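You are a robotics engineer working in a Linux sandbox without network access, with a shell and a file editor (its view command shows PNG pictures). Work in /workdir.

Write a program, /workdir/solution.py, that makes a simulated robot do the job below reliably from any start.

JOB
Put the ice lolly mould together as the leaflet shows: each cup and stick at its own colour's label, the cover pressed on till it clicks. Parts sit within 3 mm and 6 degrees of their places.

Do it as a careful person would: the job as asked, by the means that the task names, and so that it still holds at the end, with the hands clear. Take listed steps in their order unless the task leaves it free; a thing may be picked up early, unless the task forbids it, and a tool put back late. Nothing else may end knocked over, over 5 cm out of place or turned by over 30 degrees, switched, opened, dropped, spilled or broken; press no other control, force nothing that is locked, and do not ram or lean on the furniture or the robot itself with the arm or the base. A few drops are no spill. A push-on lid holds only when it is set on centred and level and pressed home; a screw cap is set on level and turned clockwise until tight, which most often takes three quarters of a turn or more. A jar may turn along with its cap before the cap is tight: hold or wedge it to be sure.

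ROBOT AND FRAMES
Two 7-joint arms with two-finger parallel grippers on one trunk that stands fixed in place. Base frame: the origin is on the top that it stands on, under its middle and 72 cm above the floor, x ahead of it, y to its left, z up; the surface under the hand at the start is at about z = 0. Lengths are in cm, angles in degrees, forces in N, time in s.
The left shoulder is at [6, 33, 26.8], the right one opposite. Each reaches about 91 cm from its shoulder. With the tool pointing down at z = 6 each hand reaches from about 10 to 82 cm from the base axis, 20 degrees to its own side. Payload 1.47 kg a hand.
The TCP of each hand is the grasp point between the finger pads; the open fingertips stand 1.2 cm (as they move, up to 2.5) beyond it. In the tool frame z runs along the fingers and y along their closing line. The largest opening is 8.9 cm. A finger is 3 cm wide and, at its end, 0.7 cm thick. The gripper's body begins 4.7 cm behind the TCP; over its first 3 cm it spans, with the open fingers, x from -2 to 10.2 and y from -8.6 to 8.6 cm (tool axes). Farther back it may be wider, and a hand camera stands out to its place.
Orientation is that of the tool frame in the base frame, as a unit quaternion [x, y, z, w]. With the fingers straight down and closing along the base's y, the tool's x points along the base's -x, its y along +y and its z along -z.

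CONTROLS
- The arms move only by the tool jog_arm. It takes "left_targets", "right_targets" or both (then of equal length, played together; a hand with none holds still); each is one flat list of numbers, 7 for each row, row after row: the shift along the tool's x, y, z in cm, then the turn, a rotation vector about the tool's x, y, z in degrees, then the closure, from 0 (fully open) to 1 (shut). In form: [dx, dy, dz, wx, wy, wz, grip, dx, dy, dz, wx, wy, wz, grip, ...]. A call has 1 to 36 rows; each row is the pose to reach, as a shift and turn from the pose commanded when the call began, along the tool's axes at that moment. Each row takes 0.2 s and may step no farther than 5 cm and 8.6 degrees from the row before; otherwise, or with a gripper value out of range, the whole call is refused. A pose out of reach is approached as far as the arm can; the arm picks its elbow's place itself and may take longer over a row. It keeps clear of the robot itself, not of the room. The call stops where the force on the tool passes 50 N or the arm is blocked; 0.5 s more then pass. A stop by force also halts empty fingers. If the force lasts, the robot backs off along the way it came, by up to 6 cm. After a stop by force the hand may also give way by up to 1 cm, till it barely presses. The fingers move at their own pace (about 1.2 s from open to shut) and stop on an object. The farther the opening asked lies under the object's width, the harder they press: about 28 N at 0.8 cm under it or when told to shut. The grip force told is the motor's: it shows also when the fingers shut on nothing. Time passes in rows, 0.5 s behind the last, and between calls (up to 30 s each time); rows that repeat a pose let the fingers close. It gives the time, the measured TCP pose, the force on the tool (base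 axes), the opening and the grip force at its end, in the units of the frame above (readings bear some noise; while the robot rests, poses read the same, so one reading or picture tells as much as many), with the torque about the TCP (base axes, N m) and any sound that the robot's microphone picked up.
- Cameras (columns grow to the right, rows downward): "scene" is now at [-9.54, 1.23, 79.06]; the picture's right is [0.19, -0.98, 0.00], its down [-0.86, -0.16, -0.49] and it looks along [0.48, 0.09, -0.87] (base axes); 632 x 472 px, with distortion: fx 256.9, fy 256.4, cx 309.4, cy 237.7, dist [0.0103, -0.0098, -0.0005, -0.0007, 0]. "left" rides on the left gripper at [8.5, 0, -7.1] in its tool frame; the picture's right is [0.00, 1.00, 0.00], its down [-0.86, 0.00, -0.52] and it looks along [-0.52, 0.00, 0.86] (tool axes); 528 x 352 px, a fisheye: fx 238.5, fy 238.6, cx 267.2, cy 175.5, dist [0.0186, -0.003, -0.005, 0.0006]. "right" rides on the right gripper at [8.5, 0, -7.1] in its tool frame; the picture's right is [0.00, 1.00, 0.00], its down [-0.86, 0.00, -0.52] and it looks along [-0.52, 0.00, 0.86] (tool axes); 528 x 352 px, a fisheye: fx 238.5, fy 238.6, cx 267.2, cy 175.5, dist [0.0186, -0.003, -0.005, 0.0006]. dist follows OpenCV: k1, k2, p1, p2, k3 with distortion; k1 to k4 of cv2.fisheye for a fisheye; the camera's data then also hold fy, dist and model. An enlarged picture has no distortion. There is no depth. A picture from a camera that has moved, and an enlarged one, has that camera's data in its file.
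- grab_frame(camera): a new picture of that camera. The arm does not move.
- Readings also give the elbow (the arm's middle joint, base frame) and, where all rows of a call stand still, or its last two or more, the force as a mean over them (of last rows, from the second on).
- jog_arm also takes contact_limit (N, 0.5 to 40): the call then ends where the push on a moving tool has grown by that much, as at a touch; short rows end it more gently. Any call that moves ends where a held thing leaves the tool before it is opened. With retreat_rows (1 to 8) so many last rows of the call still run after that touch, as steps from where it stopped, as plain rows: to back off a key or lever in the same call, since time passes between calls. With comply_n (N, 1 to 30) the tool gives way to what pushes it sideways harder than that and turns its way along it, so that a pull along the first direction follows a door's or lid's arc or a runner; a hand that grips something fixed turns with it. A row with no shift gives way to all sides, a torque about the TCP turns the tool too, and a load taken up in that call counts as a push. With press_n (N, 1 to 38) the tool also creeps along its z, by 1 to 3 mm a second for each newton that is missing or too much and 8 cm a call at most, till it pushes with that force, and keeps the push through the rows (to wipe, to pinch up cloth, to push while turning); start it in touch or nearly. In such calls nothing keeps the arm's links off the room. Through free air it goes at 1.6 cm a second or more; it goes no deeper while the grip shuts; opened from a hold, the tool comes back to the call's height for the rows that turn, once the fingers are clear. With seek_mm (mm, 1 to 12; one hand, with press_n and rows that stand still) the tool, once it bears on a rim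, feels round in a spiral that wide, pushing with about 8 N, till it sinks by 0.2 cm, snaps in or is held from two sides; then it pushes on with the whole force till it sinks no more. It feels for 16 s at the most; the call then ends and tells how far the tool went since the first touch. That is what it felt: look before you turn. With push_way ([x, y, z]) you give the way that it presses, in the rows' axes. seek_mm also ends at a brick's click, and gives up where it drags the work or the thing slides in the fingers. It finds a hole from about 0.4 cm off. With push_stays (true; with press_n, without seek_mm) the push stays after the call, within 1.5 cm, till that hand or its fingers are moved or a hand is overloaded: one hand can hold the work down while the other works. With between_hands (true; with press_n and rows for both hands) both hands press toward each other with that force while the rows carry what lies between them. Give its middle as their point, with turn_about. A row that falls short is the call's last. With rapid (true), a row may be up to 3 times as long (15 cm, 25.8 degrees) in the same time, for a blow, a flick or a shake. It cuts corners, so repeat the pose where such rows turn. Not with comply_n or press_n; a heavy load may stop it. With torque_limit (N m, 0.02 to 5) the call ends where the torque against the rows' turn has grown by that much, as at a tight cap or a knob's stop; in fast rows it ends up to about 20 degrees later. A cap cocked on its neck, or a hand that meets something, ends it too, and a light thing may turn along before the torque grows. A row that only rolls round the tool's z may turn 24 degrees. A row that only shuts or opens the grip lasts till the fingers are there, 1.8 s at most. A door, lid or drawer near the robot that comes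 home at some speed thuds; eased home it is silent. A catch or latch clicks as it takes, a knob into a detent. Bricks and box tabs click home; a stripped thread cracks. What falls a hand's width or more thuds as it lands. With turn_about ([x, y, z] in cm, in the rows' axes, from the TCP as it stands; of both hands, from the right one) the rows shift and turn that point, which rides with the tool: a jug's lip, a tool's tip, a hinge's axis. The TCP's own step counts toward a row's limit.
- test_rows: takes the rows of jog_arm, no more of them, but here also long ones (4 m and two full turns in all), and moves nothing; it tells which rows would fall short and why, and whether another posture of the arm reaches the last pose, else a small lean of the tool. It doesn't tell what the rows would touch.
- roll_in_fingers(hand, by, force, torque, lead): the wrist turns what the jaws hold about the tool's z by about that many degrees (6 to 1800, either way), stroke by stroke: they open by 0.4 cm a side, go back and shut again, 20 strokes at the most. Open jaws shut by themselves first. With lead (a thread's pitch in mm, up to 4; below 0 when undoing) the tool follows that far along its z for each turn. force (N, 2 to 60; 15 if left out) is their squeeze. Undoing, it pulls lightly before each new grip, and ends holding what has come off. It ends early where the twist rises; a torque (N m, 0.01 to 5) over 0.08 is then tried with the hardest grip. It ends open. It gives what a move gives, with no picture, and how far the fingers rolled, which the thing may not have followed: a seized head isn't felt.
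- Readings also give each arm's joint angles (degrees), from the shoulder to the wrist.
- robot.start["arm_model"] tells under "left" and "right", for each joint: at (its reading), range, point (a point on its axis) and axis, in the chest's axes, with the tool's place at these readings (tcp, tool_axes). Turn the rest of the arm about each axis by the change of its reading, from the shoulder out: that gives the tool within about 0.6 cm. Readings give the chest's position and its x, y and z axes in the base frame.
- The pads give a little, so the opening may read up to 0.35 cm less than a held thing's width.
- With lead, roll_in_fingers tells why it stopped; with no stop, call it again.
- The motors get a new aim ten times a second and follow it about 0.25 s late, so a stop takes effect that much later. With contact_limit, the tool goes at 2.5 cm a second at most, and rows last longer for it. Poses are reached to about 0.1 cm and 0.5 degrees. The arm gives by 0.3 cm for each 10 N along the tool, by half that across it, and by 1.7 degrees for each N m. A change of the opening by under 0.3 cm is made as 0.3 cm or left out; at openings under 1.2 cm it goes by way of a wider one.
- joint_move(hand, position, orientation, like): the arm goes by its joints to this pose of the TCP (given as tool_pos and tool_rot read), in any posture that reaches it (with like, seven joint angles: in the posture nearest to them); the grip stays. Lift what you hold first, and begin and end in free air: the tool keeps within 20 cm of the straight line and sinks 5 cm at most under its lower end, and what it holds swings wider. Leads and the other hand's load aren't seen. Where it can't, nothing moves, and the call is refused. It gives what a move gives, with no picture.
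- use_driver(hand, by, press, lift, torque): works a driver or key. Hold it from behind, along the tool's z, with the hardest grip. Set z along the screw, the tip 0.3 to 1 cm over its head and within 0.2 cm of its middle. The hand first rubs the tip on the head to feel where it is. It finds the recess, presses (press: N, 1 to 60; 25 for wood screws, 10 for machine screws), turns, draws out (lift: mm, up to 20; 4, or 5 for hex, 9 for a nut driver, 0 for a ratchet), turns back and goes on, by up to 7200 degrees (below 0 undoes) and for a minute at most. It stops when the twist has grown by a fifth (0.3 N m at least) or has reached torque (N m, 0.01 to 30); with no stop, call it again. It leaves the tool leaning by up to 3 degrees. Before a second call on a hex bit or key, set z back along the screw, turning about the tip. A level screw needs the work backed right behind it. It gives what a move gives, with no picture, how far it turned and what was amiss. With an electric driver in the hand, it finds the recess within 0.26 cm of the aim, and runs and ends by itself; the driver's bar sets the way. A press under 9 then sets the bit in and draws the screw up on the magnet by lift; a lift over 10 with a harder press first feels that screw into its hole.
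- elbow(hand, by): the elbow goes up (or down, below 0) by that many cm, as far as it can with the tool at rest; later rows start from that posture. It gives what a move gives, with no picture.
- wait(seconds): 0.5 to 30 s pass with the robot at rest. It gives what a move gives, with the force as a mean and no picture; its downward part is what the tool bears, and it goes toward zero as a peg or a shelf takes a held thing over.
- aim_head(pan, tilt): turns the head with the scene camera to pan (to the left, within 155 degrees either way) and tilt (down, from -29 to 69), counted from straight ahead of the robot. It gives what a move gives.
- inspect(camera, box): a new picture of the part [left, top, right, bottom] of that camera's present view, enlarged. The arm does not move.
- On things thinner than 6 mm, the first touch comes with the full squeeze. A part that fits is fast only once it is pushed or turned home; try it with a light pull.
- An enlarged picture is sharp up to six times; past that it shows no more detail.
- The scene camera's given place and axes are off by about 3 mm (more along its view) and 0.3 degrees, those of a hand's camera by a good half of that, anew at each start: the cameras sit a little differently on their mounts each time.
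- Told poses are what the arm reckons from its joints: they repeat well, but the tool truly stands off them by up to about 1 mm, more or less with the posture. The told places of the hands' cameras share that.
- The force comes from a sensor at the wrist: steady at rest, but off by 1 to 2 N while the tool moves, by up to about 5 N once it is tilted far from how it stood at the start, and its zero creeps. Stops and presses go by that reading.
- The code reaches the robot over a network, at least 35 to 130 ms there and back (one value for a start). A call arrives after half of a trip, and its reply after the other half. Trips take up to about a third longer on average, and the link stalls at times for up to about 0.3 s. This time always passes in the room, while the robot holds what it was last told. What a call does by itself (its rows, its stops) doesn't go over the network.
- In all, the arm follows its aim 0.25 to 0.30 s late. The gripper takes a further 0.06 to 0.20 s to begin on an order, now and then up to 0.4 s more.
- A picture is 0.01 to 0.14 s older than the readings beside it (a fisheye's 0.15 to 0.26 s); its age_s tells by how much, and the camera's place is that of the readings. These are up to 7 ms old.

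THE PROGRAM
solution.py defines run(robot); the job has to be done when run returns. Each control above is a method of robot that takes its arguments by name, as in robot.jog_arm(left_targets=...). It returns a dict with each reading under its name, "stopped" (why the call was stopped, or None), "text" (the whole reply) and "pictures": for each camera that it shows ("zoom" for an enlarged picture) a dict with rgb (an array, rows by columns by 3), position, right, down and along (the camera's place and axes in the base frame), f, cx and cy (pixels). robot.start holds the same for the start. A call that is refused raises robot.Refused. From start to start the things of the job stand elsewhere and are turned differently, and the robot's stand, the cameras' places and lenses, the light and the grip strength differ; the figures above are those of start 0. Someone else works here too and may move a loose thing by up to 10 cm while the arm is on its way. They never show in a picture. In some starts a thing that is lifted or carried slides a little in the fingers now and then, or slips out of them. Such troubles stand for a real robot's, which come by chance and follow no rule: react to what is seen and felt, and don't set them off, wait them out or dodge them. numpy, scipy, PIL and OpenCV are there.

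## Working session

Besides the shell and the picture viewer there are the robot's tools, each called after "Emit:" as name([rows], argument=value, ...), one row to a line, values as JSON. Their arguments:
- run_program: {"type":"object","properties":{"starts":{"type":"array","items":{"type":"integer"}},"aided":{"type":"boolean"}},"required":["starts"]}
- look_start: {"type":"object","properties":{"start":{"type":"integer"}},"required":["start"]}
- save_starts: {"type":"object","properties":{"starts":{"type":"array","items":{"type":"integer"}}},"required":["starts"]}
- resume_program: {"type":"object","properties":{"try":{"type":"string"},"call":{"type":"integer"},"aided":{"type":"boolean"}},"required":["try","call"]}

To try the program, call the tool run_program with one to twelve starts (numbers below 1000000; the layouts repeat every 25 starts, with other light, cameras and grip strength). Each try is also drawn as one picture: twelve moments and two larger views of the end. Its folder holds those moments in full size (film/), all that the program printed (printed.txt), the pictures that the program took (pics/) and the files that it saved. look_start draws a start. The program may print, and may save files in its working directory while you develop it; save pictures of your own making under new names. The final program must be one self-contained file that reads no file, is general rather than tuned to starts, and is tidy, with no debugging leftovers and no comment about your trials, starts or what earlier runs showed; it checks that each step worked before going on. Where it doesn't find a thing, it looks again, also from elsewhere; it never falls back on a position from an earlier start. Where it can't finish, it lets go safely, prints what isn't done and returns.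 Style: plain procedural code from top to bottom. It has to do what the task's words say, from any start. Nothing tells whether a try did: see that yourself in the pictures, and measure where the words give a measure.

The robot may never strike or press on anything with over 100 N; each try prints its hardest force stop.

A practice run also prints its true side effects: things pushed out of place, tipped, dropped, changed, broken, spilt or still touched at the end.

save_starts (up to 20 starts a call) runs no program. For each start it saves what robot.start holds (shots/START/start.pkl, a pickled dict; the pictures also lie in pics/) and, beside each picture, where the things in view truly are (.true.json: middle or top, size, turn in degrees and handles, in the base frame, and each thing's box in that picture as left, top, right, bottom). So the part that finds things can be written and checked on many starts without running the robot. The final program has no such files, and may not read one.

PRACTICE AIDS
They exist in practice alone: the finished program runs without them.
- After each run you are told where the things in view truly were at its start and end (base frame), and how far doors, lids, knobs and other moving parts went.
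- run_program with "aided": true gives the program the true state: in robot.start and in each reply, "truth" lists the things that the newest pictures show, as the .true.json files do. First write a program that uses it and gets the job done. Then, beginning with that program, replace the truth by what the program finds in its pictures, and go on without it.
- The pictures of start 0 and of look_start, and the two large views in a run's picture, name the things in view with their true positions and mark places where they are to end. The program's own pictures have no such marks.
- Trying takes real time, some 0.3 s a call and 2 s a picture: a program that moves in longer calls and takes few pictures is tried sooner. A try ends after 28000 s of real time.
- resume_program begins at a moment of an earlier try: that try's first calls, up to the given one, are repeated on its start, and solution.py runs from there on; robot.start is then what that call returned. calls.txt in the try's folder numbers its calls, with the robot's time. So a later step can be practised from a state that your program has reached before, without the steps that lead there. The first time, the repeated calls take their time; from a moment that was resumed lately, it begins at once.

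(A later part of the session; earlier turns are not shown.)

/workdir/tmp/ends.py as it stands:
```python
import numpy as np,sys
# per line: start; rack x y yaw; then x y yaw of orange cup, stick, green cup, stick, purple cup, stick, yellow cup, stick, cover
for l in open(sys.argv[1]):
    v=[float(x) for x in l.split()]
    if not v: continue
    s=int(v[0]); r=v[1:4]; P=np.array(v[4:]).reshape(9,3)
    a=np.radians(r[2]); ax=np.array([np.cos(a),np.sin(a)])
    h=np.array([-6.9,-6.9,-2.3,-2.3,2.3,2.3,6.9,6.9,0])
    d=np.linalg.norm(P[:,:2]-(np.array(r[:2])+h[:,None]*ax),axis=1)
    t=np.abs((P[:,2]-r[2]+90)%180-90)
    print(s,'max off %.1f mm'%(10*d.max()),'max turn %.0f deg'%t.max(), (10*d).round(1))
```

View /workdir/runs/031_start1002/film.png

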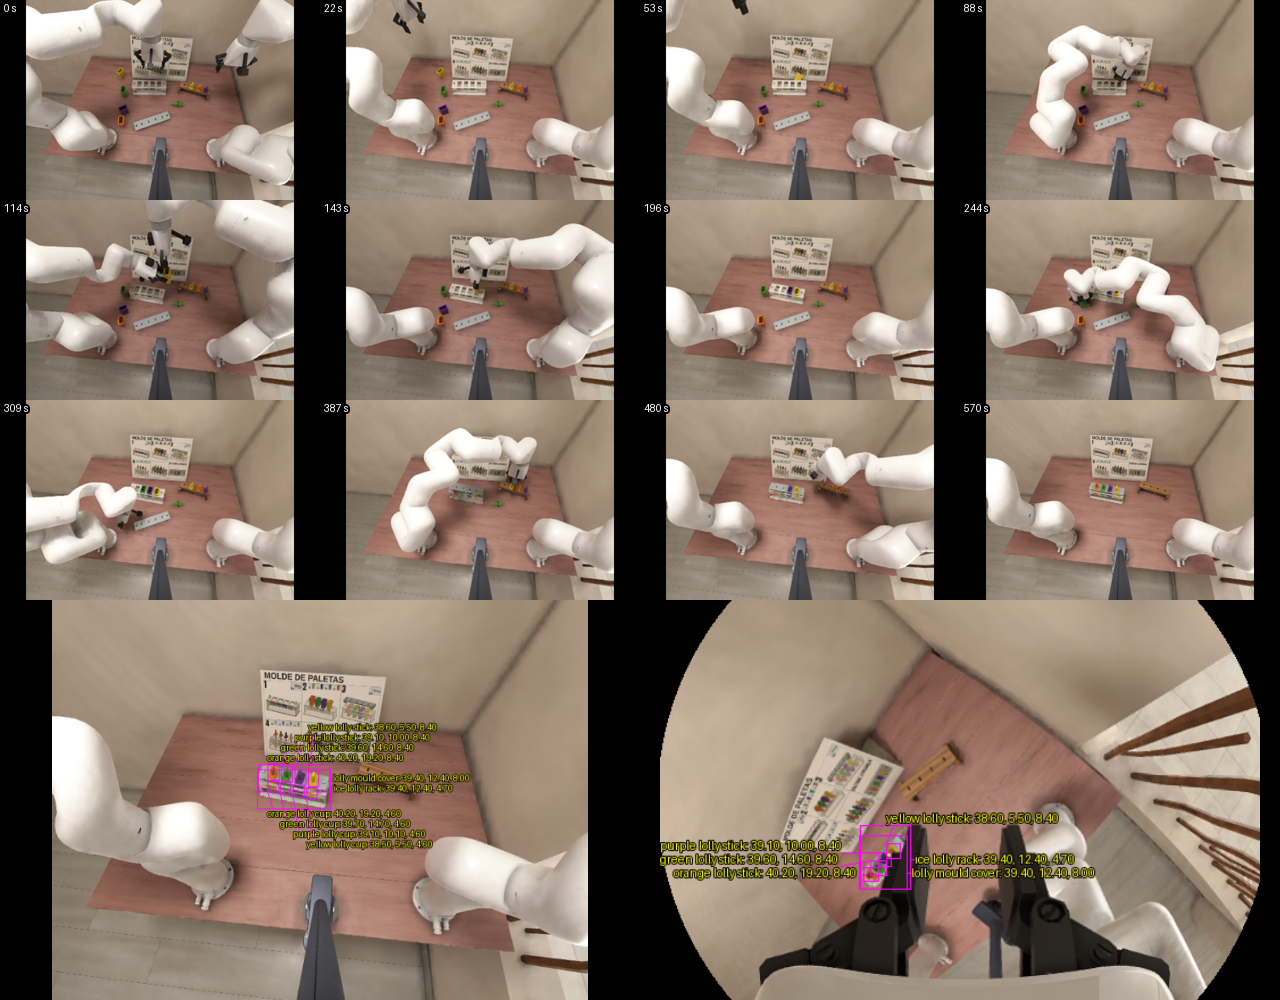

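Emit:
run_program(starts=[1012,1013,1014,1015,1016,1017,1018,1019,1020,1021,1022,1023], aided=false)

```text
start 1012: the program ran to its end; ended at 357 s after 213 calls; force stops 0; side effects: none; picture: runs/032_start1012/film.png
truly, at the start (base frame, cm): ice lolly rack middle [39.7, 3.2, 4.7], turned 90.0 degrees; orange lolly cup middle [23.1, 27.6, 3.8], turned -177.0 degrees; orange lolly stick middle [38.6, -24.3, 5.2], turned -112.0 degrees; green lolly cup middle [47.0, 19.9, 3.8], turned -112.0 degrees; green lolly stick middle [42.2, -15.0, 5.2], turned -112.0 degrees; purple lolly cup middle [35.1, 28.9, 3.8], turned 79.0 degrees; purple lolly stick middle [36.7, -28.9, 5.2], turned -112.0 degrees; yellow lolly cup middle [39.1, 39.3, 3.8], turned -93.0 degrees; yellow lolly stick middle [40.4, -19.6, 5.2], turned -112.0 degrees; lolly mould cover middle [18.5, 5.5, 1.0], turned -63.0 degrees; wooden drying stand middle [39.5, -21.9, 2.9], turned -112.0 degrees; leaflet middle [63.9, 7.0, 13.3], turned -90.0 degrees
truly, at the end (base frame, cm): ice lolly rack middle [39.7, 3.4, 4.7], turned 90.0 degrees; orange lolly cup middle [39.7, -3.6, 4.6], turned 90.0 degrees; orange lolly stick middle [39.6, -3.5, 8.4], turned -90.0 degrees; green lolly cup middle [39.7, 1.1, 4.6], turned -90.0 degrees; green lolly stick middle [39.7, 1.0, 8.4], turned -90.0 degrees; purple lolly cup middle [39.6, 5.7, 4.6], turned 91.0 degrees; purple lolly stick middle [39.6, 5.7, 8.4], turned -90.0 degrees; yellow lolly cup middle [39.6, 10.3, 4.6], turned -90.0 degrees; yellow lolly stick middle [39.7, 10.3, 8.4], turned -90.0 degrees; lolly mould cover middle [39.7, 3.4, 8.0], turned -90.0 degrees

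start 1013: the program ran to its end; ended at 472 s after 277 calls; force stops 0; side effects: none; picture: runs/032_start1013/film.png
truly, at the start (base frame, cm): ice lolly rack middle [40.1, -3.5, 4.7], turned -99.0 degrees; orange lolly cup middle [44.2, 34.8, 3.8], turned 49.0 degrees; orange lolly stick middle [32.4, -32.8, 5.2], turned -127.0 degrees; green lolly cup middle [37.6, 17.9, 3.8], turned -8.0 degrees; green lolly stick middle [38.4, -24.8, 5.2], turned -127.0 degrees; purple lolly cup middle [23.3, 19.9, 3.8], turned 143.0 degrees; purple lolly stick middle [32.9, -46.9, 1.6], turned -89.0 degrees; yellow lolly cup middle [62.0, 28.8, 3.8], turned 164.0 degrees; yellow lolly stick middle [35.4, -28.8, 5.2], turned -127.0 degrees; lolly mould cover middle [27.3, 2.8, 1.0], turned -87.0 degrees; leaflet middle [58.8, 2.2, 13.3], turned -92.0 degrees; wooden drying stand middle [33.9, -30.8, 2.9], turned -127.0 degrees
truly, at the end (base frame, cm): ice lolly rack middle [40.3, -3.6, 4.7], turned -99.0 degrees; orange lolly cup middle [41.4, 3.2, 4.6], turned -99.0 degrees; orange lolly stick middle [41.4, 3.3, 8.4], turned -98.0 degrees; green lolly cup middle [40.7, -1.3, 4.6], turned -99.0 degrees; green lolly stick middle [40.7, -1.3, 8.4], turned -99.0 degrees; purple lolly cup middle [39.9, -5.8, 4.6], turned 81.0 degrees; purple lolly stick middle [39.9, -5.9, 8.4], turned 81.0 degrees; yellow lolly cup middle [39.1, -10.4, 4.6], turned 81.0 degrees; yellow lolly stick middle [39.2, -10.3, 8.4], turned -100.0 degrees; lolly mould cover middle [40.3, -3.6, 8.0], turned -99.0 degrees
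Trying again: the yellow cup has to be gripped anew to reach its place.
Trying again: the purple stick has turned in the fingers.

start 1014: the program ran to its end; ended at 358 s after 211 calls; force stops 0; side effects: none; picture: runs/032_start1014/film.png
truly, at the start (base frame, cm): ice lolly rack middle [42.1, -16.5, 4.7], turned -88.0 degrees; orange lolly cup middle [29.7, 8.5, 3.8], turned -98.0 degrees; orange lolly stick middle [37.5, -47.2, 5.2], turned -60.0 degrees; green lolly cup middle [61.5, 12.3, 3.8], turned -14.0 degrees; green lolly stick middle [32.6, -38.5, 5.2], turned -60.0 degrees; purple lolly cup middle [37.8, 9.8, 3.8], turned -65.0 degrees; purple lolly stick middle [40.0, -51.6, 5.2], turned -60.0 degrees; yellow lolly cup middle [54.3, 24.8, 3.8], turned 126.0 degrees; yellow lolly stick middle [35.0, -42.9, 5.2], turned -60.0 degrees; lolly mould cover middle [24.9, -9.4, 1.0], turned -92.0 degrees; wooden drying stand middle [36.3, -45.0, 2.9], turned -60.0 degrees; leaflet middle [60.6, -23.7, 13.3], turned -89.0 degrees
truly, at the end (base frame, cm): ice lolly rack middle [42.2, -16.7, 4.7], turned -88.0 degrees; orange lolly cup middle [42.0, -9.9, 4.6], turned -88.0 degrees; orange lolly stick middle [41.9, -9.9, 8.4], turned -87.0 degrees; green lolly cup middle [42.2, -14.5, 4.6], turned -88.0 degrees; green lolly stick middle [42.1, -14.5, 8.4], turned -88.0 degrees; purple lolly cup middle [42.4, -19.1, 4.6], turned -88.0 degrees; purple lolly stick middle [42.2, -19.0, 8.4], turned -88.0 degrees; yellow lolly cup middle [42.4, -23.7, 4.6], turned 92.0 degrees; yellow lolly stick middle [42.4, -23.6, 8.4], turned 92.0 degrees; lolly mould cover middle [42.2, -16.7, 8.0], turned -88.0 degrees

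start 1015: the program ran to its end; ended at 378 s after 223 calls; force stops 0; side effects: none; picture: runs/032_start1015/film.png
truly, at the start (base frame, cm): ice lolly rack middle [41.6, 15.4, 4.7], turned -92.0 degrees; orange lolly cup middle [41.8, 52.4, 3.8], turned 169.0 degrees; orange lolly stick middle [48.2, -15.0, 5.2], turned -116.0 degrees; green lolly cup middle [41.2, 36.4, 3.8], turned 160.0 degrees; green lolly stick middle [52.6, -6.1, 5.2], turned -116.0 degrees; purple lolly cup middle [26.9, 30.0, 3.8], turned -30.0 degrees; purple lolly stick middle [46.0, -19.5, 5.2], turned -116.0 degrees; yellow lolly cup middle [51.6, 49.4, 3.8], turned -124.0 degrees; yellow lolly stick middle [50.4, -10.5, 5.2], turned -116.0 degrees; lolly mould cover middle [18.0, 19.2, 1.0], turned 7.0 degrees; leaflet middle [62.6, 23.7, 13.3], turned -91.0 degrees; wooden drying stand middle [49.3, -12.8, 2.9], turned -116.0 degrees
truly, at the end (base frame, cm): ice lolly rack middle [41.7, 15.3, 4.7], turned -92.0 degrees; orange lolly cup middle [41.9, 22.1, 4.6], turned 89.0 degrees; orange lolly stick middle [41.9, 22.2, 8.4], turned -91.0 degrees; green lolly cup middle [41.8, 17.5, 4.6], turned 89.0 degrees; green lolly stick middle [41.8, 17.6, 8.4], turned -92.0 degrees; purple lolly cup middle [41.7, 12.9, 4.6], turned -91.0 degrees; purple lolly stick middle [41.7, 13.0, 8.4], turned -92.0 degrees; yellow lolly cup middle [41.6, 8.4, 4.6], turned -92.0 degrees; yellow lolly stick middle [41.6, 8.4, 8.4], turned -92.0 degrees; lolly mould cover middle [41.7, 15.3, 8.0], turned -92.0 degrees

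start 1016: the program ran to its end; ended at 389 s after 231 calls; force stops 0; side effects: none; picture: runs/032_start1016/film.png
truly, at the start (base frame, cm): ice lolly rack middle [42.9, 9.2, 4.7], turned 105.0 degrees; orange lolly cup middle [38.6, 50.4, 3.8], turned -137.0 degrees; orange lolly stick middle [39.5, -19.5, 5.2], turned -90.0 degrees; green lolly cup middle [29.6, 26.7, 3.8], turned 144.0 degrees; green lolly stick middle [39.5, -9.5, 5.2], turned -90.0 degrees; purple lolly cup middle [36.1, 37.2, 3.8], turned 66.0 degrees; purple lolly stick middle [33.0, -32.2, 1.6], turned -171.0 degrees; yellow lolly cup middle [48.5, 32.6, 3.8], turned -43.0 degrees; yellow lolly stick middle [39.5, -14.5, 5.2], turned -90.0 degrees; lolly mould cover middle [20.8, 3.8, 1.0], turned -155.0 degrees; wooden drying stand middle [39.5, -17.0, 2.9], turned -90.0 degrees; leaflet middle [64.6, 8.6, 13.3], turned -89.0 degrees
truly, at the end (base frame, cm): ice lolly rack middle [43.2, 8.8, 4.7], turned 105.0 degrees; orange lolly cup middle [45.0, 2.1, 4.6], turned 105.0 degrees; orange lolly stick middle [45.0, 2.1, 8.4], turned -74.0 degrees; green lolly cup middle [43.8, 6.5, 4.6], turned 105.0 degrees; green lolly stick middle [43.7, 6.5, 8.4], turned -75.0 degrees; purple lolly cup middle [42.6, 11.0, 4.6], turned 105.0 degrees; purple lolly stick middle [42.7, 11.0, 8.4], turned -75.0 degrees; yellow lolly cup middle [41.4, 15.4, 4.6], turned -75.0 degrees; yellow lolly stick middle [41.4, 15.4, 8.4], turned -75.0 degrees; lolly mould cover middle [43.2, 8.8, 8.0], turned -75.0 degrees

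start 1017: the program ran to its end; ended at 375 s after 228 calls; force stops 0; side effects: none; picture: runs/032_start1017/film.png
truly, at the start (base frame, cm): ice lolly rack middle [35.1, 8.9, 4.7], turned -90.0 degrees; orange lolly cup middle [46.0, 45.0, 3.8], turned 121.0 degrees; orange lolly stick middle [41.8, -22.6, 5.2], turned -74.0 degrees; green lolly cup middle [46.1, 25.0, 3.8], turned 151.0 degrees; green lolly stick middle [39.1, -12.9, 5.2], turned -74.0 degrees; purple lolly cup middle [28.3, 31.2, 3.8], turned -162.0 degrees; purple lolly stick middle [53.7, -35.2, 1.6], turned -3.0 degrees; yellow lolly cup middle [52.0, 33.8, 3.8], turned 104.0 degrees; yellow lolly stick middle [40.5, -17.7, 5.2], turned -74.0 degrees; lolly mould cover middle [19.8, 10.4, 1.0], turned 56.0 degrees; wooden drying stand middle [41.2, -20.1, 2.9], turned -74.0 degrees; leaflet middle [64.3, 5.5, 13.3], turned -89.0 degrees
truly, at the end (base frame, cm): ice lolly rack middle [35.8, 8.5, 4.7], turned -89.0 degrees; orange lolly cup middle [35.6, 15.3, 4.6], turned 91.0 degrees; orange lolly stick middle [35.7, 15.4, 8.4], turned -89.0 degrees; green lolly cup middle [35.8, 10.7, 4.6], turned 91.0 degrees; green lolly stick middle [35.8, 10.8, 8.4], turned -89.0 degrees; purple lolly cup middle [35.8, 6.1, 4.6], turned 91.0 degrees; purple lolly stick middle [35.9, 6.2, 8.4], turned 91.0 degrees; yellow lolly cup middle [35.8, 1.6, 4.6], turned 91.0 degrees; yellow lolly stick middle [35.8, 1.6, 8.4], turned -89.0 degrees; lolly mould cover middle [35.8, 8.5, 8.0], turned 91.0 degrees

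start 1018: the program ran to its end; ended at 377 s after 228 calls; force stops 0; side effects: none; picture: runs/032_start1018/film.png
truly, at the start (base frame, cm): ice lolly rack middle [41.0, 14.7, 4.7], turned 90.0 degrees; orange lolly cup middle [23.3, 47.0, 3.8], turned 139.0 degrees; orange lolly stick middle [41.3, -13.8, 5.2], turned -83.0 degrees; green lolly cup middle [30.2, 29.3, 3.8], turned -141.0 degrees; green lolly stick middle [40.0, -3.9, 5.2], turned -83.0 degrees; purple lolly cup middle [22.7, 37.6, 3.8], turned -5.0 degrees; purple lolly stick middle [41.9, -18.8, 5.2], turned -83.0 degrees; yellow lolly cup middle [38.3, 43.8, 3.8], turned -109.0 degrees; yellow lolly stick middle [40.6, -8.8, 5.2], turned -83.0 degrees; lolly mould cover middle [19.2, 11.8, 1.0], turned -49.0 degrees; leaflet middle [58.3, 8.3, 13.3], turned -90.0 degrees; wooden drying stand middle [40.9, -11.3, 2.9], turned -83.0 degrees
truly, at the end (base frame, cm): ice lolly rack middle [41.2, 14.7, 4.7], turned 90.0 degrees; orange lolly cup middle [41.3, 7.7, 4.6], turned 90.0 degrees; orange lolly stick middle [41.3, 7.8, 8.4], turned -90.0 degrees; green lolly cup middle [41.2, 12.3, 4.6], turned -90.0 degrees; green lolly stick middle [41.2, 12.4, 8.4], turned -89.0 degrees; purple lolly cup middle [41.2, 16.9, 4.6], turned -89.0 degrees; purple lolly stick middle [41.3, 16.9, 8.4], turned -90.0 degrees; yellow lolly cup middle [41.1, 21.5, 4.6], turned -90.0 degrees; yellow lolly stick middle [41.3, 21.6, 8.4], turned -90.0 degrees; lolly mould cover middle [41.2, 14.7, 8.0], turned -90.0 degrees

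start 1019: the program ran to its end; ended at 426 s after 259 calls; force stops 0; side effects: none; picture: runs/032_start1019/film.png
truly, at the start (base frame, cm): ice lolly rack middle [39.2, -4.5, 4.7], turned 87.0 degrees; orange lolly cup middle [37.2, 25.6, 3.8], turned -107.0 degrees; orange lolly stick middle [31.7, -32.1, 1.6], turned 173.0 degrees; green lolly cup middle [44.8, 14.1, 3.8], turned 108.0 degrees; green lolly stick middle [41.9, -24.2, 5.2], turned -70.0 degrees; purple lolly cup middle [20.7, 11.1, 3.8], turned 92.0 degrees; purple lolly stick middle [45.5, -52.6, 1.6], turned -5.0 degrees; yellow lolly cup middle [30.6, 36.6, 3.8], turned -121.0 degrees; yellow lolly stick middle [43.6, -28.9, 5.2], turned -70.0 degrees; lolly mould cover middle [17.5, -9.2, 1.0], turned 78.0 degrees; leaflet middle [64.5, -1.3, 13.3], turned -90.0 degrees; wooden drying stand middle [44.4, -31.3, 2.9], turned -70.0 degrees
truly, at the end (base frame, cm): ice lolly rack middle [39.3, -4.9, 4.7], turned 87.0 degrees; orange lolly cup middle [38.9, -11.8, 4.6], turned -93.0 degrees; orange lolly stick middle [38.9, -11.8, 8.4], turned -93.0 degrees; green lolly cup middle [39.2, -7.2, 4.6], turned 86.0 degrees; green lolly stick middle [39.3, -7.3, 8.4], turned -94.0 degrees; purple lolly cup middle [39.5, -2.6, 4.6], turned 86.0 degrees; purple lolly stick middle [39.6, -2.6, 8.4], turned 87.0 degrees; yellow lolly cup middle [39.8, 1.9, 4.6], turned -93.0 degrees; yellow lolly stick middle [39.8, 2.0, 8.4], turned -94.0 degrees; lolly mould cover middle [39.3, -4.9, 8.0], turned 87.0 degrees

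start 1020: the program ran to its end; ended at 675 s after 353 calls; force stops 0; side effects: none; picture: runs/032_start1020/film.png
truly, at the start (base frame, cm): ice lolly rack middle [39.4, -3.3, 4.7], turned -88.0 degrees; orange lolly cup middle [23.8, 28.8, 3.8], turned -148.0 degrees; orange lolly stick middle [36.1, -32.5, 5.2], turned -109.0 degrees; green lolly cup middle [41.3, 17.5, 3.8], turned -168.0 degrees; green lolly stick middle [39.4, -23.1, 5.2], turned -109.0 degrees; purple lolly cup middle [33.7, 21.5, 3.8], turned -130.0 degrees; purple lolly stick middle [36.8, -46.3, 1.6], turned -176.0 degrees; yellow lolly cup middle [52.5, 28.6, 3.8], turned -107.0 degrees; yellow lolly stick middle [37.8, -27.8, 5.2], turned -109.0 degrees; lolly mould cover middle [23.8, -7.4, 1.0], turned -85.0 degrees; leaflet middle [58.7, -13.1, 13.3], turned -96.0 degrees; wooden drying stand middle [37.0, -30.2, 2.9], turned -109.0 degrees
truly, at the end (base frame, cm): ice lolly rack middle [39.8, -3.4, 4.7], turned -88.0 degrees; orange lolly cup middle [39.6, 3.4, 4.6], turned 92.0 degrees; orange lolly stick middle [39.6, 3.5, 8.4], turned -87.0 degrees; green lolly cup middle [39.8, -1.2, 4.6], turned 92.0 degrees; green lolly stick middle [39.7, -1.2, 8.4], turned -88.0 degrees; purple lolly cup middle [40.0, -5.8, 4.6], turned -88.0 degrees; purple lolly stick middle [39.9, -5.8, 8.4], turned 92.0 degrees; yellow lolly cup middle [40.1, -10.3, 4.6], turned -88.0 degrees; yellow lolly stick middle [40.1, -10.3, 8.4], turned -89.0 degrees; lolly mould cover middle [39.8, -3.4, 8.0], turned -88.0 degrees
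Trying again: the yellow cup has slipped out of the fingers.
Trying again: there was no room to grip the yellow cup.
Trying again: there was no room to grip the yellow cup.
Trying again: there was no room to grip the yellow cup.
Trying again: the yellow cup does not sit in its place.
Trying again: the orange cup has slipped out of the fingers.
Trying again: the cover has slipped out of the fingers.

start 1021: the program ran to its end; ended at 440 s after 260 calls; force stops 0; side effects: none; picture: runs/032_start1021/film.png
truly, at the start (base frame, cm): ice lolly rack middle [40.4, 15.0, 4.7], turned -93.0 degrees; orange lolly cup middle [24.7, 49.6, 3.8], turned -167.0 degrees; orange lolly stick middle [38.7, -13.0, 5.2], turned -68.0 degrees; green lolly cup middle [37.1, 35.8, 3.8], turned -86.0 degrees; green lolly stick middle [34.9, -3.8, 5.2], turned -68.0 degrees; purple lolly cup middle [36.8, 43.8, 3.8], turned 68.0 degrees; purple lolly stick middle [50.3, -27.4, 1.6], turned -137.0 degrees; yellow lolly cup middle [51.2, 49.2, 3.8], turned 130.0 degrees; yellow lolly stick middle [36.8, -8.4, 5.2], turned -68.0 degrees; lolly mould cover middle [19.1, 13.7, 1.0], turned 140.0 degrees; wooden drying stand middle [37.7, -10.7, 2.9], turned -68.0 degrees; leaflet middle [64.6, 18.4, 13.3], turned -90.0 degrees
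truly, at the end (base frame, cm): ice lolly rack middle [40.7, 14.8, 4.7], turned -93.0 degrees; orange lolly cup middle [41.0, 21.7, 4.6], turned 87.0 degrees; orange lolly stick middle [41.0, 21.7, 8.4], turned -93.0 degrees; green lolly cup middle [40.8, 17.1, 4.6], turned -93.0 degrees; green lolly stick middle [40.8, 17.1, 8.4], turned -93.0 degrees; purple lolly cup middle [40.5, 12.5, 4.6], turned 87.0 degrees; purple lolly stick middle [40.5, 12.5, 8.4], turned 87.0 degrees; yellow lolly cup middle [40.3, 7.9, 4.6], turned 87.0 degrees; yellow lolly stick middle [40.3, 7.9, 8.4], turned -93.0 degrees; lolly mould cover middle [40.7, 14.8, 8.0], turned 87.0 degrees
Trying again: the green cup has slipped out of the fingers.
Trying again: the green cup stopped 6.7 cm short of its place.

start 1022: the program ran to its end; ended at 433 s after 253 calls; force stops 0; side effects: none; picture: runs/032_start1022/film.png
truly, at the start (base frame, cm): ice lolly rack middle [42.2, -6.1, 4.7], turned -90.0 degrees; orange lolly cup middle [27.7, 23.4, 3.8], turned 32.0 degrees; orange lolly stick middle [23.6, -35.1, 1.6], turned 150.0 degrees; green lolly cup middle [37.5, 12.8, 3.8], turned -47.0 degrees; green lolly stick middle [40.1, -26.3, 5.2], turned -92.0 degrees; purple lolly cup middle [23.0, 16.2, 3.8], turned 97.0 degrees; purple lolly stick middle [39.6, -41.3, 5.2], turned -92.0 degrees; yellow lolly cup middle [40.4, 29.7, 3.8], turned 27.0 degrees; yellow lolly stick middle [39.9, -31.3, 5.2], turned -92.0 degrees; lolly mould cover middle [18.6, 1.9, 1.0], turned -160.0 degrees; wooden drying stand middle [39.9, -33.8, 2.9], turned -92.0 degrees; leaflet middle [62.7, -9.1, 13.3], turned -89.0 degrees
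truly, at the end (base frame, cm): ice lolly rack middle [42.4, -6.5, 4.7], turned -90.0 degrees; orange lolly cup middle [42.4, 0.4, 4.6], turned 90.0 degrees; orange lolly stick middle [42.3, 0.5, 8.4], turned -90.0 degrees; green lolly cup middle [42.4, -4.2, 4.6], turned -90.0 degrees; green lolly stick middle [42.4, -4.1, 8.4], turned -90.0 degrees; purple lolly cup middle [42.4, -8.8, 4.6], turned 90.0 degrees; purple lolly stick middle [42.4, -8.7, 8.4], turned -90.0 degrees; yellow lolly cup middle [42.3, -13.4, 4.6], turned 90.0 degrees; yellow lolly stick middle [42.3, -13.3, 8.4], turned -90.0 degrees; lolly mould cover middle [42.4, -6.5, 8.0], turned -90.0 degrees
Trying again: the fingers met something on their way to the cover.

start 1023: the program ran to its end; ended at 414 s after 234 calls; force stops 0; side effects: none; picture: runs/032_start1023/film.png
truly, at the start (base frame, cm): ice lolly rack middle [39.9, 18.0, 4.7], turned -92.0 degrees; orange lolly cup middle [27.4, 40.8, 3.8], turned -75.0 degrees; orange lolly stick middle [39.1, -11.9, 5.2], turned -82.0 degrees; green lolly cup middle [49.5, 24.8, 3.8], turned -21.0 degrees; green lolly stick middle [37.8, -2.0, 5.2], turned -82.0 degrees; purple lolly cup middle [24.7, 30.9, 3.8], turned 91.0 degrees; purple lolly stick middle [33.5, -28.5, 1.6], turned 38.0 degrees; yellow lolly cup middle [48.7, 46.7, 3.8], turned 12.0 degrees; yellow lolly stick middle [38.4, -6.9, 5.2], turned -82.0 degrees; lolly mould cover middle [19.8, 14.2, 1.0], turned -110.0 degrees; wooden drying stand middle [38.8, -9.4, 2.9], turned -82.0 degrees; leaflet middle [63.9, 17.0, 13.3], turned -90.0 degrees
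truly, at the end (base frame, cm): ice lolly rack middle [40.3, 17.7, 4.7], turned -92.0 degrees; orange lolly cup middle [40.5, 24.6, 4.6], turned -92.0 degrees; orange lolly stick middle [40.5, 24.7, 8.4], turned -91.0 degrees; green lolly cup middle [40.4, 20.0, 4.6], turned -91.0 degrees; green lolly stick middle [40.4, 20.1, 8.4], turned -91.0 degrees; purple lolly cup middle [40.2, 15.5, 4.6], turned 88.0 degrees; purple lolly stick middle [40.3, 15.5, 8.4], turned -92.0 degrees; yellow lolly cup middle [40.0, 10.8, 4.6], turned -92.0 degrees; yellow lolly stick middle [40.1, 10.8, 8.4], turned -92.0 degrees; lolly mould cover middle [40.3, 17.7, 8.0], turned -92.0 degrees
```

```bash
cd /workdir && cat > tmp/e32.txt <<'E'
1012 39.7 3.4 90 39.7 -3.6 90 39.6 -3.5 -90 39.7 1.1 -90 39.7 1.0 -90 39.6 5.7 91 39.6 5.7 -90 39.6 10.3 -90 39.7 10.3 -90 39.7 3.4 -90
1013 40.3 -3.6 -99 41.4 3.2 -99 41.4 3.3 -98 40.7 -1.3 -99 40.7 -1.3 -99 39.9 -5.8 81 39.9 -5.9 81 39.1 -10.4 81 39.2 -10.3 -100 40.3 -3.6 -99
1014 42.2 -16.7 -88 42.0 -9.9 -88 41.9 -9.9 -87 42.2 -14.5 -88 42.1 -14.5 -88 42.4 -19.1 -88 42.2 -19.0 -88 42.4 -23.7 92 42.4 -23.6 92 42.2 -16.7 -88
1015 41.7 15.3 -92 41.9 22.1 89 41.9 22.2 -91 41.8 17.5 89 41.8 17.6 -92 41.7 12.9 -91 41.7 13.0 -92 41.6 8.4 -92 41.6 8.4 -92 41.7 15.3 -92
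1016 43.2 8.8 105 45.0 2.1 105 45.0 2.1 -74 43.8 6.5 105 43.7 6.5 -75 42.6 11.0 105 42.7 11.0 -75 41.4 15.4 -75 41.4 15.4 -75 43.2 8.8 -75
1017 35.8 8.5 -89 35.6 15.3 91 35.7 15.4 -89 35.8 10.7 91 35.8 10.8 -89 35.8 6.1 91 35.9 6.2 91 35.8 1.6 91 35.8 1.6 -89 35.8 8.5 91
1018 41.2 14.7 90 41.3 7.7 90 41.3 7.8 -90 41.2 12.3 -90 41.2 12.4 -89 41.2 16.9 -89 41.3 16.9 -90 41.1 21.5 -90 41.3 21.6 -90 41.2 14.7 -90
1019 39.3 -4.9 87 38.9 -11.8 -93 38.9 -11.8 -93 39.2 -7.2 86 39.3 -7.3 -94 39.5 -2.6 86 39.6 -2.6 87 39.8 1.9 -93 39.8 2.0 -94 39.3 -4.9 87
1020 39.8 -3.4 -88 39.6 3.4 92 39.6 3.5 -87 39.8 -1.2 92 39.7 -1.2 -88 40.0 -5.8 -88 39.9 -5.8 92 40.1 -10.3 -88 40.1 -10.3 -89 39.8 -3.4 -88
1021 40.7 14.8 -93 41.0 21.7 87 41.0 21.7 -93 40.8 17.1 -93 40.8 17.1 -93 40.5 12.5 87 40.5 12.5 87 40.3 7.9 87 40.3 7.9 -93 40.7 14.8 87
1022 42.4 -6.5 -90 42.4 0.4 90 42.3 0.5 -90 42.4 -4.2 -90 42.4 -4.1 -90 42.4 -8.8 90 42.4 -8.7 -90 42.3 -13.4 90 42.3 -13.3 -90 42.4 -6.5 -90
1023 40.3 17.7 -92 40.5 24.6 -92 40.5 24.7 -91 40.4 20.0 -91 40.4 20.1 -91 40.2 15.5 88 40.3 15.5 -92 40.0 10.8 -92 40.1 10.8 -92 40.3 17.7 -92
E
python tmp/ends.py tmp/e32.txt; grep -c slipped runs/03[12]_*/printed.txt | grep -v ':0'; cat runs/03[12]_*/printed.txt | sed 's/[0-9.]* cm/N cm/; s/\(yellow\|purple\|green\|orange\) //' | sort | uniq -c | sort -rn; md5sum solution.py runs/031_start1000/solution.py runs/032_start1023/solution.py
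```

```text
1012 max off 1.0 mm max turn 1 deg [1. 1. 0. 1. 1. 1. 1. 0. 0.]
1013 max off 1.2 mm max turn 1 deg [0.3 0.9 0.5 0.5 0.8 0.5 1.2 1.2 0. ]
1014 max off 1.6 mm max turn 1 deg [1.  1.1 1.3 1.  1.6 0.8 1.1 0.4 0. ]
1015 max off 1.4 mm max turn 1 deg [1.  0.4 1.  0.2 1.3 0.8 1.4 1.4 0. ]
1016 max off 1.2 mm max turn 1 deg [0.4 0.4 0.8 1.2 0.2 1.  0.7 0.7 0. ]
1017 max off 1.3 mm max turn 0 deg [1.3 0.2 1.1 0.4 1.1 0.6 1.2 1.2 0. ]
1018 max off 1.4 mm max turn 1 deg [1.4 1.  1.  0.  1.  1.4 1.4 1.  0. ]
1019 max off 1.8 mm max turn 1 deg [0.4 0.4 0.2 1.6 0.8 1.8 1.7 1.4 0. ]
1020 max off 1.6 mm max turn 1 deg [1.  0.4 1.3 1.  1.6 1.  0.6 0.6 0. ]
1021 max off 0.8 mm max turn 0 deg [0.6 0.6 0.2 0.2 0.8 0.8 0.4 0.4 0. ]
1022 max off 1.4 mm max turn 0 deg [0.  1.4 0.  1.  0.  1.  1.  1.4 0. ]
1023 max off 1.3 mm max turn 1 deg [0.4 1.1 0.2 1.  1.  1.3 0.6 0.4 0. ]
runs/031_start1002/printed.txt:2
runs/031_start1006/printed.txt:1
runs/031_start1008/printed.txt:1
runs/031_start1010/printed.txt:1
runs/032_start1020/printed.txt:3
runs/032_start1021/printed.txt:1
      7 Trying again: the cup has slipped out of the fingers.
      4 Trying again: the cup has to be gripped anew to reach its place.
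      3 Trying again: there was no room to grip the cup.
      1 Trying again: the stick or a thing near it has been moved.
      1 Trying again: the stick has turned in the fingers.
      1 Trying again: the stick has slipped out of the fingers.
      1 Trying again: the rack has been moved.
      1 Trying again: the left arm was stopped on its way: stopped (left hand): the held thing left the tool; the commanded pose is now the measured one.
      1 Trying again: the fingers met something on their way to the cover.
      1 Trying again: the cup stopped N cm short of its place.
      1 Trying again: the cup or a thing near it has been moved.
      1 Trying again: the cup does not sit in its place.
      1 Trying again: the cover has slipped out of the fingers.
      1 Trying again: the cover has been moved.
fba897977b4788599fae6bf37553825d  solution.py
fba897977b4788599fae6bf37553825d  runs/031_start1000/solution.py
fba897977b4788599fae6bf37553825d  runs/032_start1023/solution.py
```

View /workdir/runs/032_start1020/film.png

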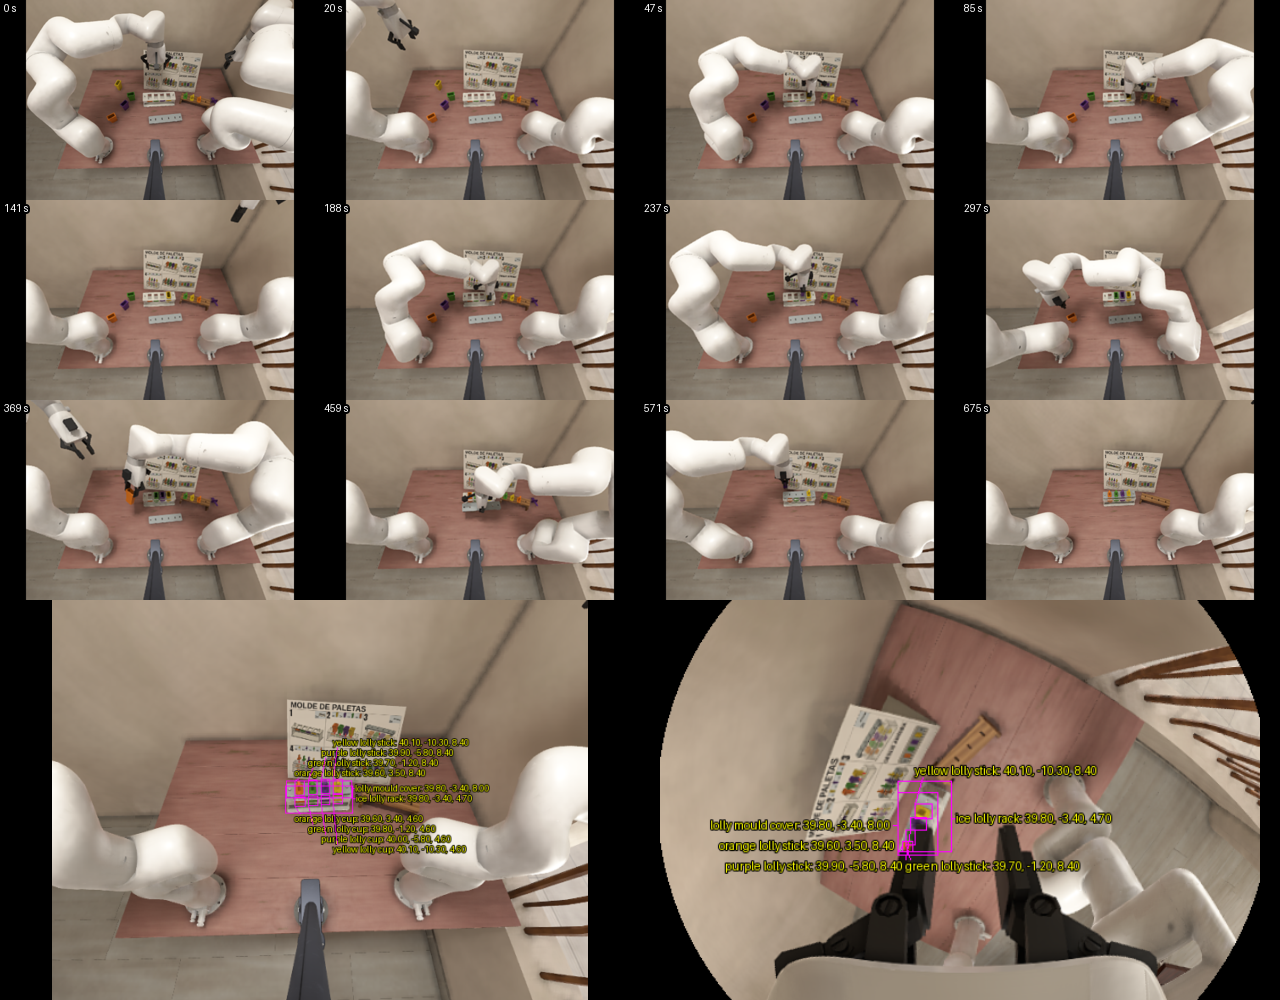

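```bash
cd /workdir && sed -n 1,125p runs/032_start1020/calls.txt | paste -sd' ' | fold -w 220; ls runs/032_start1020/pics | grep png | head -60 | paste -sd' '; cat tmp/wrap.py; cat tmp/m.py
```

```text
1 2.2 s joint_move 2 4.4 s joint_move 3 6.1 s joint_move 4 7.8 s joint_move 5 7.9 s grab_frame 6 8.3 s inspect 7 8.4 s inspect 8 8.5 s inspect 9 14.4 s inspect 10 18.3 s joint_move 11 19.7 s joint_move 12 21.8 s joint_mo
ve 13 23.3 s jog_arm 14 23.4 s grab_frame 15 25.6 s jog_arm 16 25.8 s inspect 17 26.8 s jog_arm 18 29.5 s jog_arm 19 31.2 s jog_arm 20 33.5 s jog_arm 21 35.8 s joint_move 22 35.9 s inspect 23 36.1 s grab_frame 24 38.6 s 
jog_arm 25 41.7 s jog_arm 26 41.9 s inspect 27 43.0 s jog_arm 28 47.0 s jog_arm 29 48.5 s jog_arm 30 50.6 s joint_move 31 52.1 s joint_move 32 54.4 s joint_move 33 54.5 s inspect 34 54.6 s inspect 35 54.8 s inspect 36 72
.5 s joint_move 37 74.7 s joint_move 38 76.2 s joint_move 39 76.3 s grab_frame 40 79.5 s jog_arm 41 84.9 s jog_arm 42 86.2 s jog_arm 43 87.7 s joint_move 44 89.3 s joint_move 45 90.8 s joint_move 46 90.9 s inspect 47 91.
0 s inspect 48 91.2 s inspect 49 108.8 s joint_move 50 110.4 s joint_move 51 110.5 s grab_frame 52 112.6 s jog_arm 53 117.7 s jog_arm 54 119.0 s jog_arm 55 120.7 s joint_move 56 122.3 s joint_move 57 122.5 s inspect 58 1
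22.6 s inspect 59 122.8 s inspect 60 140.8 s joint_move 61 142.2 s joint_move 62 144.5 s joint_move 63 144.6 s grab_frame 64 145.8 s jog_arm 65 151.1 s jog_arm 66 152.4 s jog_arm 67 154.0 s joint_move 68 156.3 s joint_mo
ve 69 157.8 s joint_move 70 157.9 s inspect 71 158.1 s inspect 72 158.2 s inspect 73 167.5 s joint_move 74 168.8 s joint_move 75 170.1 s joint_move 76 170.2 s inspect 77 178.7 s joint_move 78 180.4 s jog_arm 79 180.5 s g
rab_frame 80 184.5 s jog_arm 81 184.6 s inspect 82 185.6 s jog_arm 83 188.3 s jog_arm 84 189.9 s jog_arm 85 191.9 s jog_arm 86 194.2 s joint_move 87 194.3 s inspect 88 194.5 s grab_frame 89 197.7 s jog_arm 90 200.7 s jog
_arm 91 200.9 s inspect 92 202.0 s jog_arm 93 208.9 s jog_arm 94 210.4 s jog_arm 95 211.8 s jog_arm 96 211.9 s inspect 97 215.7 s joint_move 98 217.2 s joint_move 99 218.3 s jog_arm 100 218.4 s grab_frame 101 220.8 s jog
_arm 102 220.9 s inspect 103 221.9 s jog_arm 104 224.6 s jog_arm 105 226.2 s jog_arm 106 228.5 s jog_arm 107 231.2 s joint_move 108 231.3 s inspect 109 231.6 s grab_frame 110 234.2 s jog_arm 111 237.1 s jog_arm 112 237.2
 s inspect 113 238.4 s jog_arm 114 245.1 s jog_arm 115 246.7 s jog_arm 116 248.2 s jog_arm 117 248.2 s inspect 118 253.2 s joint_move 119 254.2 s jog_arm 120 254.3 s grab_frame 121 257.6 s jog_arm 122 257.8 s inspect 123
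 258.8 s jog_arm 124 261.2 s jog_arm 125 262.9 s jog_arm
000_left.png 000_right.png 000_scene.png 006_scene.png 007_zoom.png 008_zoom.png 009_zoom.png 010_zoom.png 017_left.png 020_zoom.png 027_zoom.png 028_left.png 032_zoom.png 041_zoom.png 042_zoom.png 043_zoom.png 048_right.png 058_zoom.png 059_zoom.png 060_zoom.png 064_right.png 071_zoom.png 072_zoom.png 073_zoom.png 078_right.png 086_zoom.png 087_zoom.png 088_zoom.png 093_zoom.png 097_left.png 099_zoom.png 106_zoom.png 107_left.png 111_zoom.png 117_zoom.png 121_left.png 123_zoom.png 130_zoom.png 131_left.png 135_zoom.png 140_zoom.png 144_left.png 146_zoom.png 153_zoom.png 154_left.png 157_zoom.png 163_zoom.png 171_right.png 173_zoom.png 182_zoom.png 183_zoom.png 184_zoom.png 190_left.png 193_zoom.png 206_zoom.png 216_zoom.png 217_right.png 220_zoom.png 226_zoom.png 229_right.png

# ================= development wrapper =================
import pickle, time, traceback, builtins
_log = open('log.txt', 'w'); _frames = open('frames.pkl', 'wb'); _S = {'n': 0, 'pic': 0, 'truth': {}, 'last': None}
def _say(*a): builtins.print(*a, file=_log, flush=True)
def print(*a): builtins.print(f"[{_S['n']}]", *a); _say('##', *a)
def _true(items):
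    out = {}
    for t in items or []:
        w = t['name'].split(); kind = w[-1]
        name = (w[0] + ' ' + kind) if kind in ('cup', 'stick') else 'wood stand' if kind == 'stand' else kind
        out[name] = shift(*t['centre']) @ turn(z=t['yaw']) @ turn(y=-t['tilt']) @ shift(z=-t['size'][2] / 2)
        if t['tilt'] == 0: out[name][2, 3] = t['foot_top_z'][0]
    return out
def _d(p): return 'None' if p is None else f'({p[0,3]:.2f} {p[1,3]:.2f} {p[2,3]:.2f} yaw {heading(p[:3,0]):.1f} tilt {slope(p[:3,2]):.1f})'
def _err(name, pose):
    t = _S['truth'].get(name)
    if t is None or pose is None: return ''
    e = (pose @ shift(z=4.2))[:3, 3] - (t @ shift(z=4.2))[:3, 3] if kind_of(name) in ('cup', 'stick') else pose[:3, 3] - t[:3, 3]
    return f'err {e[0]:.2f} {e[1]:.2f} {e[2]:.2f} ang {apart(nearest_way_round(pose, t), t)[1]:.1f} truetilt {slope(t[:3,2]):.0f}'
_call = call
def call(control, **arguments):
    _S['n'] += 1; t0 = time.time()
    try: r = _call(control, **arguments)
    except Blocked as e:
        h = arguments.get('hand'); _say(_S['n'], 'REFUSED', control, h, h and joints(h).round().astype(int).tolist(), '->', np.round(arguments.get('like', [])).astype(int).tolist(), np.round(arguments.get('position', []), 1), str(e)[20:80]); raise
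    if 'truth' in r and control in ('grab_frame', 'inspect'): _S['truth'] = _true(r['truth'])
    hand = arguments.get('hand') or ('left' if 'left_targets' in arguments else 'right' if 'right_targets' in arguments else None)
    if hand:
        extra = ''
        if control == 'joint_move': extra = f"dq {np.abs(joints(hand) - arguments['like']).max():.0f}"
        if 'contact_limit' in arguments: extra = 'guarded'
        if control == 'joint_move':
            c = shift(*arguments['position']); c[:3, :3] = Rotation.from_quat(arguments['orientation']).as_matrix()
        else:
            row = arguments[hand + '_targets'][-7:]; c = _S.get(hand, tool(hand)) @ shift(*row[:3]) @ turn(*row[3:6])
        if r['stopped']: c = tool(hand)
        _S[hand] = c
        if apart(tool(hand), c)[0] > 0.15 or apart(tool(hand), c)[1] > 0.8: extra += f" off {(tool(hand) - c)[:3, 3].round(2)} {turn_of(tool(hand) @ inverse(c)).round(1)}"
        _say(f"{_S['n']} t{now['time_s']:.0f} {control} {hand} {_d(tool(hand))} w {width(hand)} F {now[hand + '_wrist_force']} q {joints(hand).round().astype(int).tolist()} {extra}",
             (r['stopped'] or '')[:70], [l for l in r['text'].splitlines() if l.startswith('heard')] or '')
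    return r
_take = take_picture
def take_picture(camera, centre=None, radius=0.0):
    p = _take(camera, centre, radius); _S['pic'] += 1
    _say(f"{_S['n']} picture #{_S['pic']} {camera} {'zoom' if centre is not None else 'wide'} f {p['f']:.0f}")
    q = {k: v for k, v in p.items() if k != 'rgb'}; q['png'] = cv2.imencode('.png', p['rgb'].astype(np.uint8))[1]
    pickle.dump({'n': _S['n'], 'camera': camera, 'picture': q, 'things': things, 'loads': loads, 'mounted': mounted, 'places': places, 'lost': lost, 'askew': askew, 'sounds': sounds,
                 'now': {k: v for k, v in now.items() if k not in ('pictures',)}, 'truth': _S['truth'],
                 'rig': {k: v for k, v in rig.items() if k not in ('robot', 'lenses')}}, _frames); _frames.flush()
    return p
_locate = locate
def locate(picture, name):
    t0 = time.time(); _S['in'] = 1; pose, share = _locate(picture, name); _S['in'] = 0
    if share > 0.3 or name == _S.get('name'): _say(f'      locate {name} {_d(pose)} share {share:.2f} {_err(name, pose)} {time.time() - t0:.1f}s')
    return pose, share
_refit = refit
def refit(picture, name, pose, reach, freely=False):
    new, share = _refit(picture, name, pose, reach, freely)
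    if not _S.get('in'): _say(f'      refit {name} {_d(new)} share {share:.2f} moved {apart(new, pose)[0]:.2f} {apart(new, pose)[1]:.1f} {_err(name, new)}')
    return new, share
_fit = fit
def fit(picture, pieces, pose, frame, spread, others=(), reach=0.6):
    new, share = _fit(picture, pieces, pose, frame, spread, others, reach); colour = pieces[0][2]
    if spread[0] not in (3, 0.7):
        step = inverse(pose) @ new
        _say(f'      fit {colour} {_d(new)} share {share:.2f} step {step[:3,3].round(2)} {turn_of(step).round(1)}', _err(_S.get('name'), new))
    return new, share
_la = locate_askew
def locate_askew(picture, name, views):
    t0 = time.time(); _S['in'] = 1; pose, share = _la(picture, name, views); _S['in'] = 0
    _say(f'      ASKEW {name} views {len(views)} {_d(pose)} share {share:.2f} {_err(name, pose)} {time.time() - t0:.1f}s'); return pose, share
def _wrap(fn):
    f = globals()[fn]
    def g(*a):
        if fn == 'mount': _S['name'] = a[0]
        _say(f'--- {fn}', *[x for x in a if isinstance(x, str)]); return f(*a)
    globals()[fn] = g
for _f in ('mount', 'pick_up', 'hand_over', 'put_in', 'set_down', 'survey', 'press_cover', 'check_place', 'find_places', 'check_grip', 'pull_clear'): _wrap(_f)
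_run = run
def run(robot):
    t0 = time.time(); _S['truth'] = _true(robot.start.get('truth'))
    pickle.dump(robot.start, open('start.pkl', 'wb'))
    try: _run(robot)
    except Exception: _say(traceback.format_exc()); print('CRASH', traceback.format_exc().splitlines()[-1])
    _say('places', {k: v[0, 3] for k, v in places.items()})
    print('mounted', len(mounted), 'pictures', _S['pic'], 'real', round(time.time() - t0), 'sim', now['time_s'])
import sys,cv2,numpy as np
out=sys.argv[1]; n=int(sys.argv[2]); fs=sys.argv[3:]
ims=[cv2.imread(f) for f in fs]
h=max(i.shape[0] for i in ims); w=max(i.shape[1] for i in ims)
o=[]
for f,i in zip(fs,ims):
    c=np.zeros((h,w,3),np.uint8); c[:i.shape[0],:i.shape[1]]=i
    cv2.putText(c,f.split('/')[-1][:-4],(3,14),0,0.5,(255,255,0),1); o.append(c)
while len(o)%n: o.append(o[0]*0)
cv2.imwrite(out,np.vstack([np.hstack(o[i:i+n]) for i in range(0,len(o),n)]))
```

```bash
cd /workdir && P=runs/032_start1020/pics; python tmp/m.py tmp/a.png 3 $P/032_zoom.png $P/042_zoom.png $P/048_right.png $P/064_right.png $P/087_zoom.png $P/093_zoom.png
```

```text
(no output)
```

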